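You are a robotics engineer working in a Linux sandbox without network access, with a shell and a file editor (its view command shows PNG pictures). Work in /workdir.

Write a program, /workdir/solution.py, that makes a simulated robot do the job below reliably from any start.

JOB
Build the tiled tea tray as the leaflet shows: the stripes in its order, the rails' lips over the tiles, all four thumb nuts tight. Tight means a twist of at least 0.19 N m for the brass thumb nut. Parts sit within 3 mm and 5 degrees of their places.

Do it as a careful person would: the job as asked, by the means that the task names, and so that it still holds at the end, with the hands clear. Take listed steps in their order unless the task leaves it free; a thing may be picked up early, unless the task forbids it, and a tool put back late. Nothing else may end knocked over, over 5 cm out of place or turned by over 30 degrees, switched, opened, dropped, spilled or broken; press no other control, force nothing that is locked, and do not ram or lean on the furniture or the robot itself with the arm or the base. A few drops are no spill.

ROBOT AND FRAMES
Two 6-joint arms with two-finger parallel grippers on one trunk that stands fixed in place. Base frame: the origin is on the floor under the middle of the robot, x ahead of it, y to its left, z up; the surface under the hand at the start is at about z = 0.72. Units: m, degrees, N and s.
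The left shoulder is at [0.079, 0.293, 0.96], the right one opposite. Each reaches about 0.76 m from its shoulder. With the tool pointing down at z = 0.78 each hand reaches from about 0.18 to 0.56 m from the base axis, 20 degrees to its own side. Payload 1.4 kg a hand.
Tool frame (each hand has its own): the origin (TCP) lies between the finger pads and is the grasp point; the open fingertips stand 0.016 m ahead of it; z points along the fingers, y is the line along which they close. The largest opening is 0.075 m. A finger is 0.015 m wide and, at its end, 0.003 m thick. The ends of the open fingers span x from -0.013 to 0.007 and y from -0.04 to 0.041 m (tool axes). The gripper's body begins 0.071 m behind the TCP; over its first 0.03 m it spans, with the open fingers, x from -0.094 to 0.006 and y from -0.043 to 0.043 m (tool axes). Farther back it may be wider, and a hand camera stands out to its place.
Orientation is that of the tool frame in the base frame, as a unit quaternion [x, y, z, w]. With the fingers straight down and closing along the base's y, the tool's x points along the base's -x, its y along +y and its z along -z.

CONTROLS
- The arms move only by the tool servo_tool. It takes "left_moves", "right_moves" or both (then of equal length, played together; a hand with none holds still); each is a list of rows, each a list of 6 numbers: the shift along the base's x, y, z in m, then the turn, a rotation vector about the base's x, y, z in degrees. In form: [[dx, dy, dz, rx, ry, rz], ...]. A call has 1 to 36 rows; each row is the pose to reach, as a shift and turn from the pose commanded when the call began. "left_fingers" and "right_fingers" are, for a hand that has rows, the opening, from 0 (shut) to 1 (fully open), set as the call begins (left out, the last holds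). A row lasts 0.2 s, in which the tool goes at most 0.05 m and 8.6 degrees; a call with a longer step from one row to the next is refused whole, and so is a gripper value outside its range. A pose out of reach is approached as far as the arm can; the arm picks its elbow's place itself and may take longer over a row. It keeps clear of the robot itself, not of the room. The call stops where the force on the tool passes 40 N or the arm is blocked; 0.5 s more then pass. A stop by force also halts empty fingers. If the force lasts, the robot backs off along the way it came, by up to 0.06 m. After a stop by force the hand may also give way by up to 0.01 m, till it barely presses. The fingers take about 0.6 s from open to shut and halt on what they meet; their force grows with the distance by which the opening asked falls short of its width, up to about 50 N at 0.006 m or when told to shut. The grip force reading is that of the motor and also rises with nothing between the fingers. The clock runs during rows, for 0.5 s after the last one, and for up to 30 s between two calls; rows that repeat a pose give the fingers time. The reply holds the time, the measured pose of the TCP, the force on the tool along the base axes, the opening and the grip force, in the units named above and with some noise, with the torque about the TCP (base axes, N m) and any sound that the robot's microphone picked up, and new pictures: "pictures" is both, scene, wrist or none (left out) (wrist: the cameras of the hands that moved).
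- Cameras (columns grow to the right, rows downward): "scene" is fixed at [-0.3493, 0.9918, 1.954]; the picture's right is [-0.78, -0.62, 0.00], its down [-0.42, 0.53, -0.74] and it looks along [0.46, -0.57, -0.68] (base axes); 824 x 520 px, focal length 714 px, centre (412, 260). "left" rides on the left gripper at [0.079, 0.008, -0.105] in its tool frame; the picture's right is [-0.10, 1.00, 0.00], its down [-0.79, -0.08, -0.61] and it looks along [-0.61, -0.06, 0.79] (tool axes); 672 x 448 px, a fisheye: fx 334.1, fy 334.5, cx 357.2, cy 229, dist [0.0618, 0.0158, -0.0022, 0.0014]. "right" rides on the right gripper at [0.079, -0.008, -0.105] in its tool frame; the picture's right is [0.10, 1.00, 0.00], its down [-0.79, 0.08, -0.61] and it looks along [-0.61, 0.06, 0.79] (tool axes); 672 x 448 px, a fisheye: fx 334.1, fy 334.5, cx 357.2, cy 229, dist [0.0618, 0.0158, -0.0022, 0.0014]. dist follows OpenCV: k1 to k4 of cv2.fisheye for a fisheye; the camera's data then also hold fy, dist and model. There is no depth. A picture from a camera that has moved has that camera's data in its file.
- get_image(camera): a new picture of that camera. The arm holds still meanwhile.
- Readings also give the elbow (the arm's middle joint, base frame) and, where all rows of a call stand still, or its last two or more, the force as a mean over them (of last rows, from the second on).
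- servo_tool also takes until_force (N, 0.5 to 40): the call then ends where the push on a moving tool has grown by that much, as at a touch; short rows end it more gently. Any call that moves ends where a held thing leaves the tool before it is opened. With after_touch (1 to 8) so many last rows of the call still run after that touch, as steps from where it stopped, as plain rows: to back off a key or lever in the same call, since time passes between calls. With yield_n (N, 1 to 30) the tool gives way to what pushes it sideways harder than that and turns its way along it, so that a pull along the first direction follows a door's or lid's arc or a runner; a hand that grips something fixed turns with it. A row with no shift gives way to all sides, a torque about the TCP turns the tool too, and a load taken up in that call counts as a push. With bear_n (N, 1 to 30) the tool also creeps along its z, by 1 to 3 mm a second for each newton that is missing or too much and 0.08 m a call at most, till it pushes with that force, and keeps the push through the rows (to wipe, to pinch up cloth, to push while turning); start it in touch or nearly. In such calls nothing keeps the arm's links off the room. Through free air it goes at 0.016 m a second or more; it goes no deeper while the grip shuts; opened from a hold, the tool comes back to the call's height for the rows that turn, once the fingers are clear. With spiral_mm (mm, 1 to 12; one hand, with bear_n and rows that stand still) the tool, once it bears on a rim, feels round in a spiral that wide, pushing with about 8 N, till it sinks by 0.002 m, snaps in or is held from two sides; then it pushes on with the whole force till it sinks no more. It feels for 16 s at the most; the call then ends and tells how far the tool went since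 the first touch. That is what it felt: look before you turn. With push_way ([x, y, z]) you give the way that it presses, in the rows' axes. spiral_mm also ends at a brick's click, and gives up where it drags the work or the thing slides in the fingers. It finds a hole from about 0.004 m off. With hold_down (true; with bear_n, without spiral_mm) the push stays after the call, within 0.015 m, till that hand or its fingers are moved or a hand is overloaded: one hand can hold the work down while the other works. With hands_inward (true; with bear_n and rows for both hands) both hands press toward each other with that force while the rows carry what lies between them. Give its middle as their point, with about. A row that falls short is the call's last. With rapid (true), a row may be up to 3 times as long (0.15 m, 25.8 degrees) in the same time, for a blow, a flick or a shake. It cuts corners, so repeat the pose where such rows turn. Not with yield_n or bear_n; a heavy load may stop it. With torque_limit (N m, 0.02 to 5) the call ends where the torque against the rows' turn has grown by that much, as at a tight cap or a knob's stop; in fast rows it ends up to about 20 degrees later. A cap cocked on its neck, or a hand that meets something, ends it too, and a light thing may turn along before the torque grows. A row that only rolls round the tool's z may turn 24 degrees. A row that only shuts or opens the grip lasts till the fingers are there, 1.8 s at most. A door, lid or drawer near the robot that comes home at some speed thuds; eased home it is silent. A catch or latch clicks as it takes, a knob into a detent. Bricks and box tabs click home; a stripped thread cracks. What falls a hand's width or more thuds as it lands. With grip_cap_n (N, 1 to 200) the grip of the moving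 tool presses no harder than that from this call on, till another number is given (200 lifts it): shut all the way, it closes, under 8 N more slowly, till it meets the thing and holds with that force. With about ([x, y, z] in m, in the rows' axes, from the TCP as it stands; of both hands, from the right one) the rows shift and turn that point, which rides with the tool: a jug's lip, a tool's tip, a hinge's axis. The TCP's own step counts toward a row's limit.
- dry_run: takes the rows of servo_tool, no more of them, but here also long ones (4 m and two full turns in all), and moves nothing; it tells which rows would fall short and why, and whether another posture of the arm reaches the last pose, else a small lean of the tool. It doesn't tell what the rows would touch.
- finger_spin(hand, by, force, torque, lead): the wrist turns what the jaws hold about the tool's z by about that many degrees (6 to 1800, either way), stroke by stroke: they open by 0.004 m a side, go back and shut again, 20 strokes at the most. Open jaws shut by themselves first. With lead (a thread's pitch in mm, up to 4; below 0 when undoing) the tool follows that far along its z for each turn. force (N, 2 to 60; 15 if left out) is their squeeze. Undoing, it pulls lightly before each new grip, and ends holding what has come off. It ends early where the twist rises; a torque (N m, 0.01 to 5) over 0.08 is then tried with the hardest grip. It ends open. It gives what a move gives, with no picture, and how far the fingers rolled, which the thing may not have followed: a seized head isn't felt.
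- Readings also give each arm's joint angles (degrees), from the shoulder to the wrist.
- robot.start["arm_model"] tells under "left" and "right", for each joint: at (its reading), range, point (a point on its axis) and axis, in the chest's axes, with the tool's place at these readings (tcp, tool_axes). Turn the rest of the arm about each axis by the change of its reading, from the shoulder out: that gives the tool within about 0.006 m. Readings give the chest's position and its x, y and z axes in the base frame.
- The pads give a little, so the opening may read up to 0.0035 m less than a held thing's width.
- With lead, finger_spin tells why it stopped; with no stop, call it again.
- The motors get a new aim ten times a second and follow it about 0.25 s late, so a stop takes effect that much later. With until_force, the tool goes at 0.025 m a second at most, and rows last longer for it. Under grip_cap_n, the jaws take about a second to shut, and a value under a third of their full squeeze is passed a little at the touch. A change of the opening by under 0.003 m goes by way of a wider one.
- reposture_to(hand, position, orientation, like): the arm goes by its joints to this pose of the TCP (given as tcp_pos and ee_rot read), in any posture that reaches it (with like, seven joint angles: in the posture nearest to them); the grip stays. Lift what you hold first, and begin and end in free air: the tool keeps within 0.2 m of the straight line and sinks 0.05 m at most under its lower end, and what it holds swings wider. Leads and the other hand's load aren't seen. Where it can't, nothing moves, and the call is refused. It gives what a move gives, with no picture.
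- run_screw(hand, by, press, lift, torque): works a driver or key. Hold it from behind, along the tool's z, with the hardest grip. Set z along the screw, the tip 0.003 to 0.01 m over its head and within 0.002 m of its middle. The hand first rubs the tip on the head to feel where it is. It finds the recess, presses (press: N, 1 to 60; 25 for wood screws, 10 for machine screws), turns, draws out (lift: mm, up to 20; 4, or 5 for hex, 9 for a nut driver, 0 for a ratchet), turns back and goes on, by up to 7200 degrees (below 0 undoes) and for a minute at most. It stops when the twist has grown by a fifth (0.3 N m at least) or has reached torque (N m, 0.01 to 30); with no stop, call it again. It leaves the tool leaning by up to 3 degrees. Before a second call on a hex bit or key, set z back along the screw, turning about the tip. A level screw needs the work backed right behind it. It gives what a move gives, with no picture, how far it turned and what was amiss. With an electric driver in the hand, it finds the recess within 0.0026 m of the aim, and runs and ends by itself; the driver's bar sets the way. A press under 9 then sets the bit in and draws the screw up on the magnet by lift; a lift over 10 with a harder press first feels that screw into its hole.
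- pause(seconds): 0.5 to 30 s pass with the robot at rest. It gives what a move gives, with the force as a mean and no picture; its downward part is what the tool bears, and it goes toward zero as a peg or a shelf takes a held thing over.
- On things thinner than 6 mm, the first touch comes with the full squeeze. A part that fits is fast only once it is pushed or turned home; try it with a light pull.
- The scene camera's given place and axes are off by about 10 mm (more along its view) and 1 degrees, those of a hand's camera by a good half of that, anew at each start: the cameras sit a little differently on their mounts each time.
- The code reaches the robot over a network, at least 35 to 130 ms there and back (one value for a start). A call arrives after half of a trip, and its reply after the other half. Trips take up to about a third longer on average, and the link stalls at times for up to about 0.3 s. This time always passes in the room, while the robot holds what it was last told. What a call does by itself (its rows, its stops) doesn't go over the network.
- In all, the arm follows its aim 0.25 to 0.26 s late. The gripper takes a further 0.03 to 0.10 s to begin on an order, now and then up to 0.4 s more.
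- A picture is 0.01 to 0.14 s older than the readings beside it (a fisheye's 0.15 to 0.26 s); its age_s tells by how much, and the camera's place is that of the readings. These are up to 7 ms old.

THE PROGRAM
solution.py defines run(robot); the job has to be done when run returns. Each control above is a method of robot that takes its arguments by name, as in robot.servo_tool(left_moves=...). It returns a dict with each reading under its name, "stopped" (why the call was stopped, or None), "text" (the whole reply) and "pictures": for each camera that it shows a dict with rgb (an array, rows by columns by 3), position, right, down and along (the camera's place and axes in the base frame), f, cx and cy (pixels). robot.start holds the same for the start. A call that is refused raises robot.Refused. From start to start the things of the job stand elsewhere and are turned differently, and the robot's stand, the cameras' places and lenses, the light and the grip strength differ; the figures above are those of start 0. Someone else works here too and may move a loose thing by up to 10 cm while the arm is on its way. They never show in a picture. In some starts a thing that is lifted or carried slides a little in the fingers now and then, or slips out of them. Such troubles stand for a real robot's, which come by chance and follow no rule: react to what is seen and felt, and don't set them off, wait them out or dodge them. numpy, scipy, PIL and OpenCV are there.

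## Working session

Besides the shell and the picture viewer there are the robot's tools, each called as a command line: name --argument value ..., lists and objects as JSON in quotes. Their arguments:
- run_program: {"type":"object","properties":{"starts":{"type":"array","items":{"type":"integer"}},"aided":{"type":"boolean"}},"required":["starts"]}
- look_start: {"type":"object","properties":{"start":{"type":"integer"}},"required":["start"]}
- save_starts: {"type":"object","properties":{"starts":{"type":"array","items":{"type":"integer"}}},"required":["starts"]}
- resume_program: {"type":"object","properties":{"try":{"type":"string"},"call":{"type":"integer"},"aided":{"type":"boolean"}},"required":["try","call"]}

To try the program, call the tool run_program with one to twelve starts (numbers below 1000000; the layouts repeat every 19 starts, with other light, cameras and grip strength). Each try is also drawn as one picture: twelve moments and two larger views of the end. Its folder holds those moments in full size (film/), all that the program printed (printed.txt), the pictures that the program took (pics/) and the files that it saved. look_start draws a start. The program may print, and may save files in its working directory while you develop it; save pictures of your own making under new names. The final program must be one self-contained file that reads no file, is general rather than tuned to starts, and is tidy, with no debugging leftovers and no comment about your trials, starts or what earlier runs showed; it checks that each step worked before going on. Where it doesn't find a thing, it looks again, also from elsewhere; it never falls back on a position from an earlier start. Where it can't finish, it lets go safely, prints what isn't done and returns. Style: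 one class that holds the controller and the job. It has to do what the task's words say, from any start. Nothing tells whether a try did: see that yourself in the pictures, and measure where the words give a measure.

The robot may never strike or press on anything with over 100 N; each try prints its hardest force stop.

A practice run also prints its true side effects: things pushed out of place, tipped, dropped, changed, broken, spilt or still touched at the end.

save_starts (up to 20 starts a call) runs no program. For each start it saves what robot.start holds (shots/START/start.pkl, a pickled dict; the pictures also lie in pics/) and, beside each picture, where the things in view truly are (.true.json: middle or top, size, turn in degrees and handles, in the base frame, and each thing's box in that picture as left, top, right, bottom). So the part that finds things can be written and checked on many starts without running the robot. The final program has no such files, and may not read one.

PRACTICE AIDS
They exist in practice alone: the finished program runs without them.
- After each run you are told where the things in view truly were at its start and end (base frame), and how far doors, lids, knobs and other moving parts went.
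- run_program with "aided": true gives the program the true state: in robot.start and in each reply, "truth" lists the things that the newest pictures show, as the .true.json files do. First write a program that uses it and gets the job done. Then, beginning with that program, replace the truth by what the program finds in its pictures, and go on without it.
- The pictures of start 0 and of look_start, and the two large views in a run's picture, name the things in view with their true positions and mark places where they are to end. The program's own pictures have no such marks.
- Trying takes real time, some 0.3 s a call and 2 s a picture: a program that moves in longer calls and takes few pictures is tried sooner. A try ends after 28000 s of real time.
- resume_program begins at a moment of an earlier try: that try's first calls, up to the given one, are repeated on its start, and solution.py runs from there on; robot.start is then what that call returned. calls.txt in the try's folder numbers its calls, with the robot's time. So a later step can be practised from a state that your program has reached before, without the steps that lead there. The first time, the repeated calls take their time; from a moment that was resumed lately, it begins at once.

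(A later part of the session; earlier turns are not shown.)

View /workdir/w/b.png

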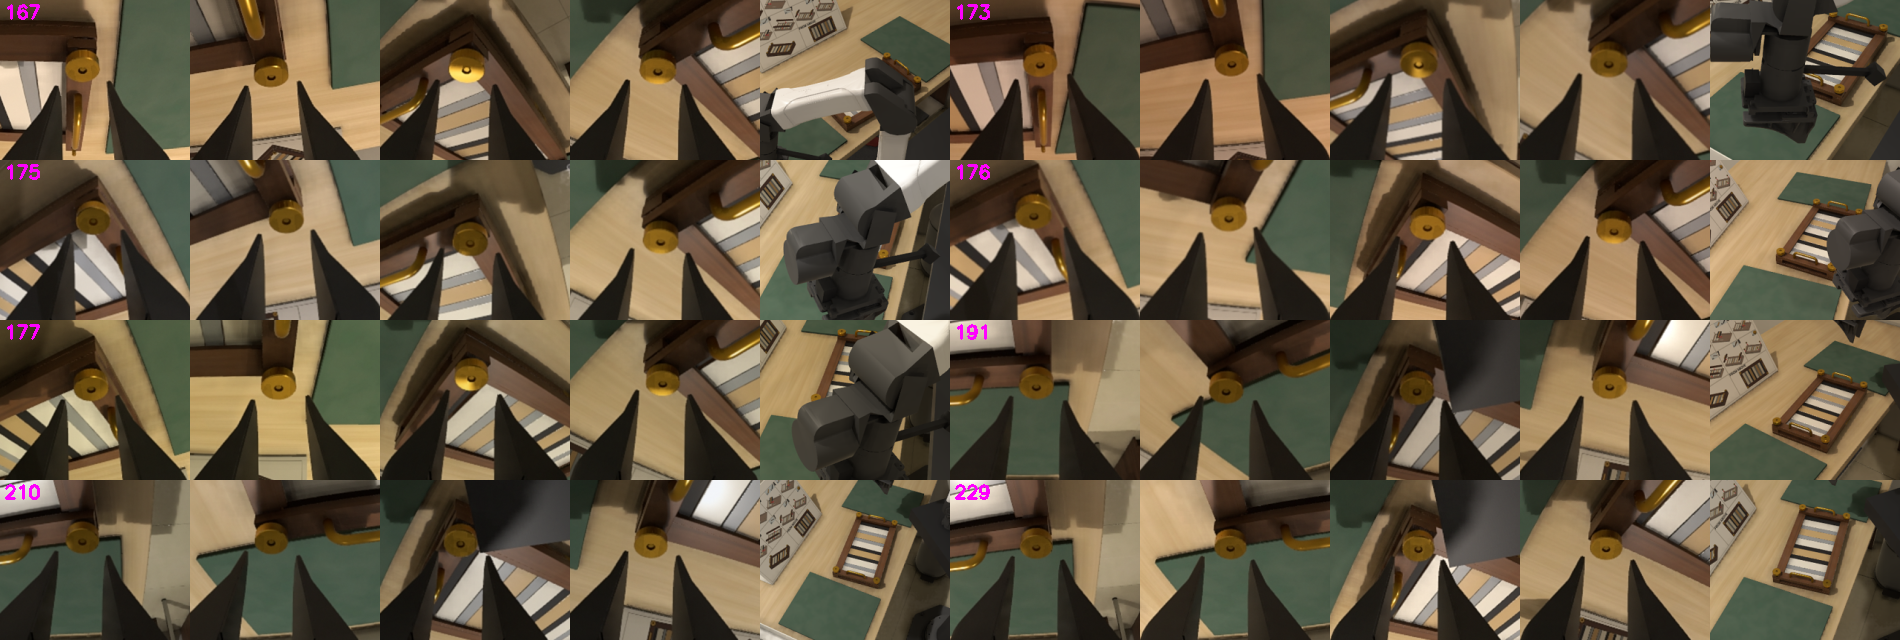

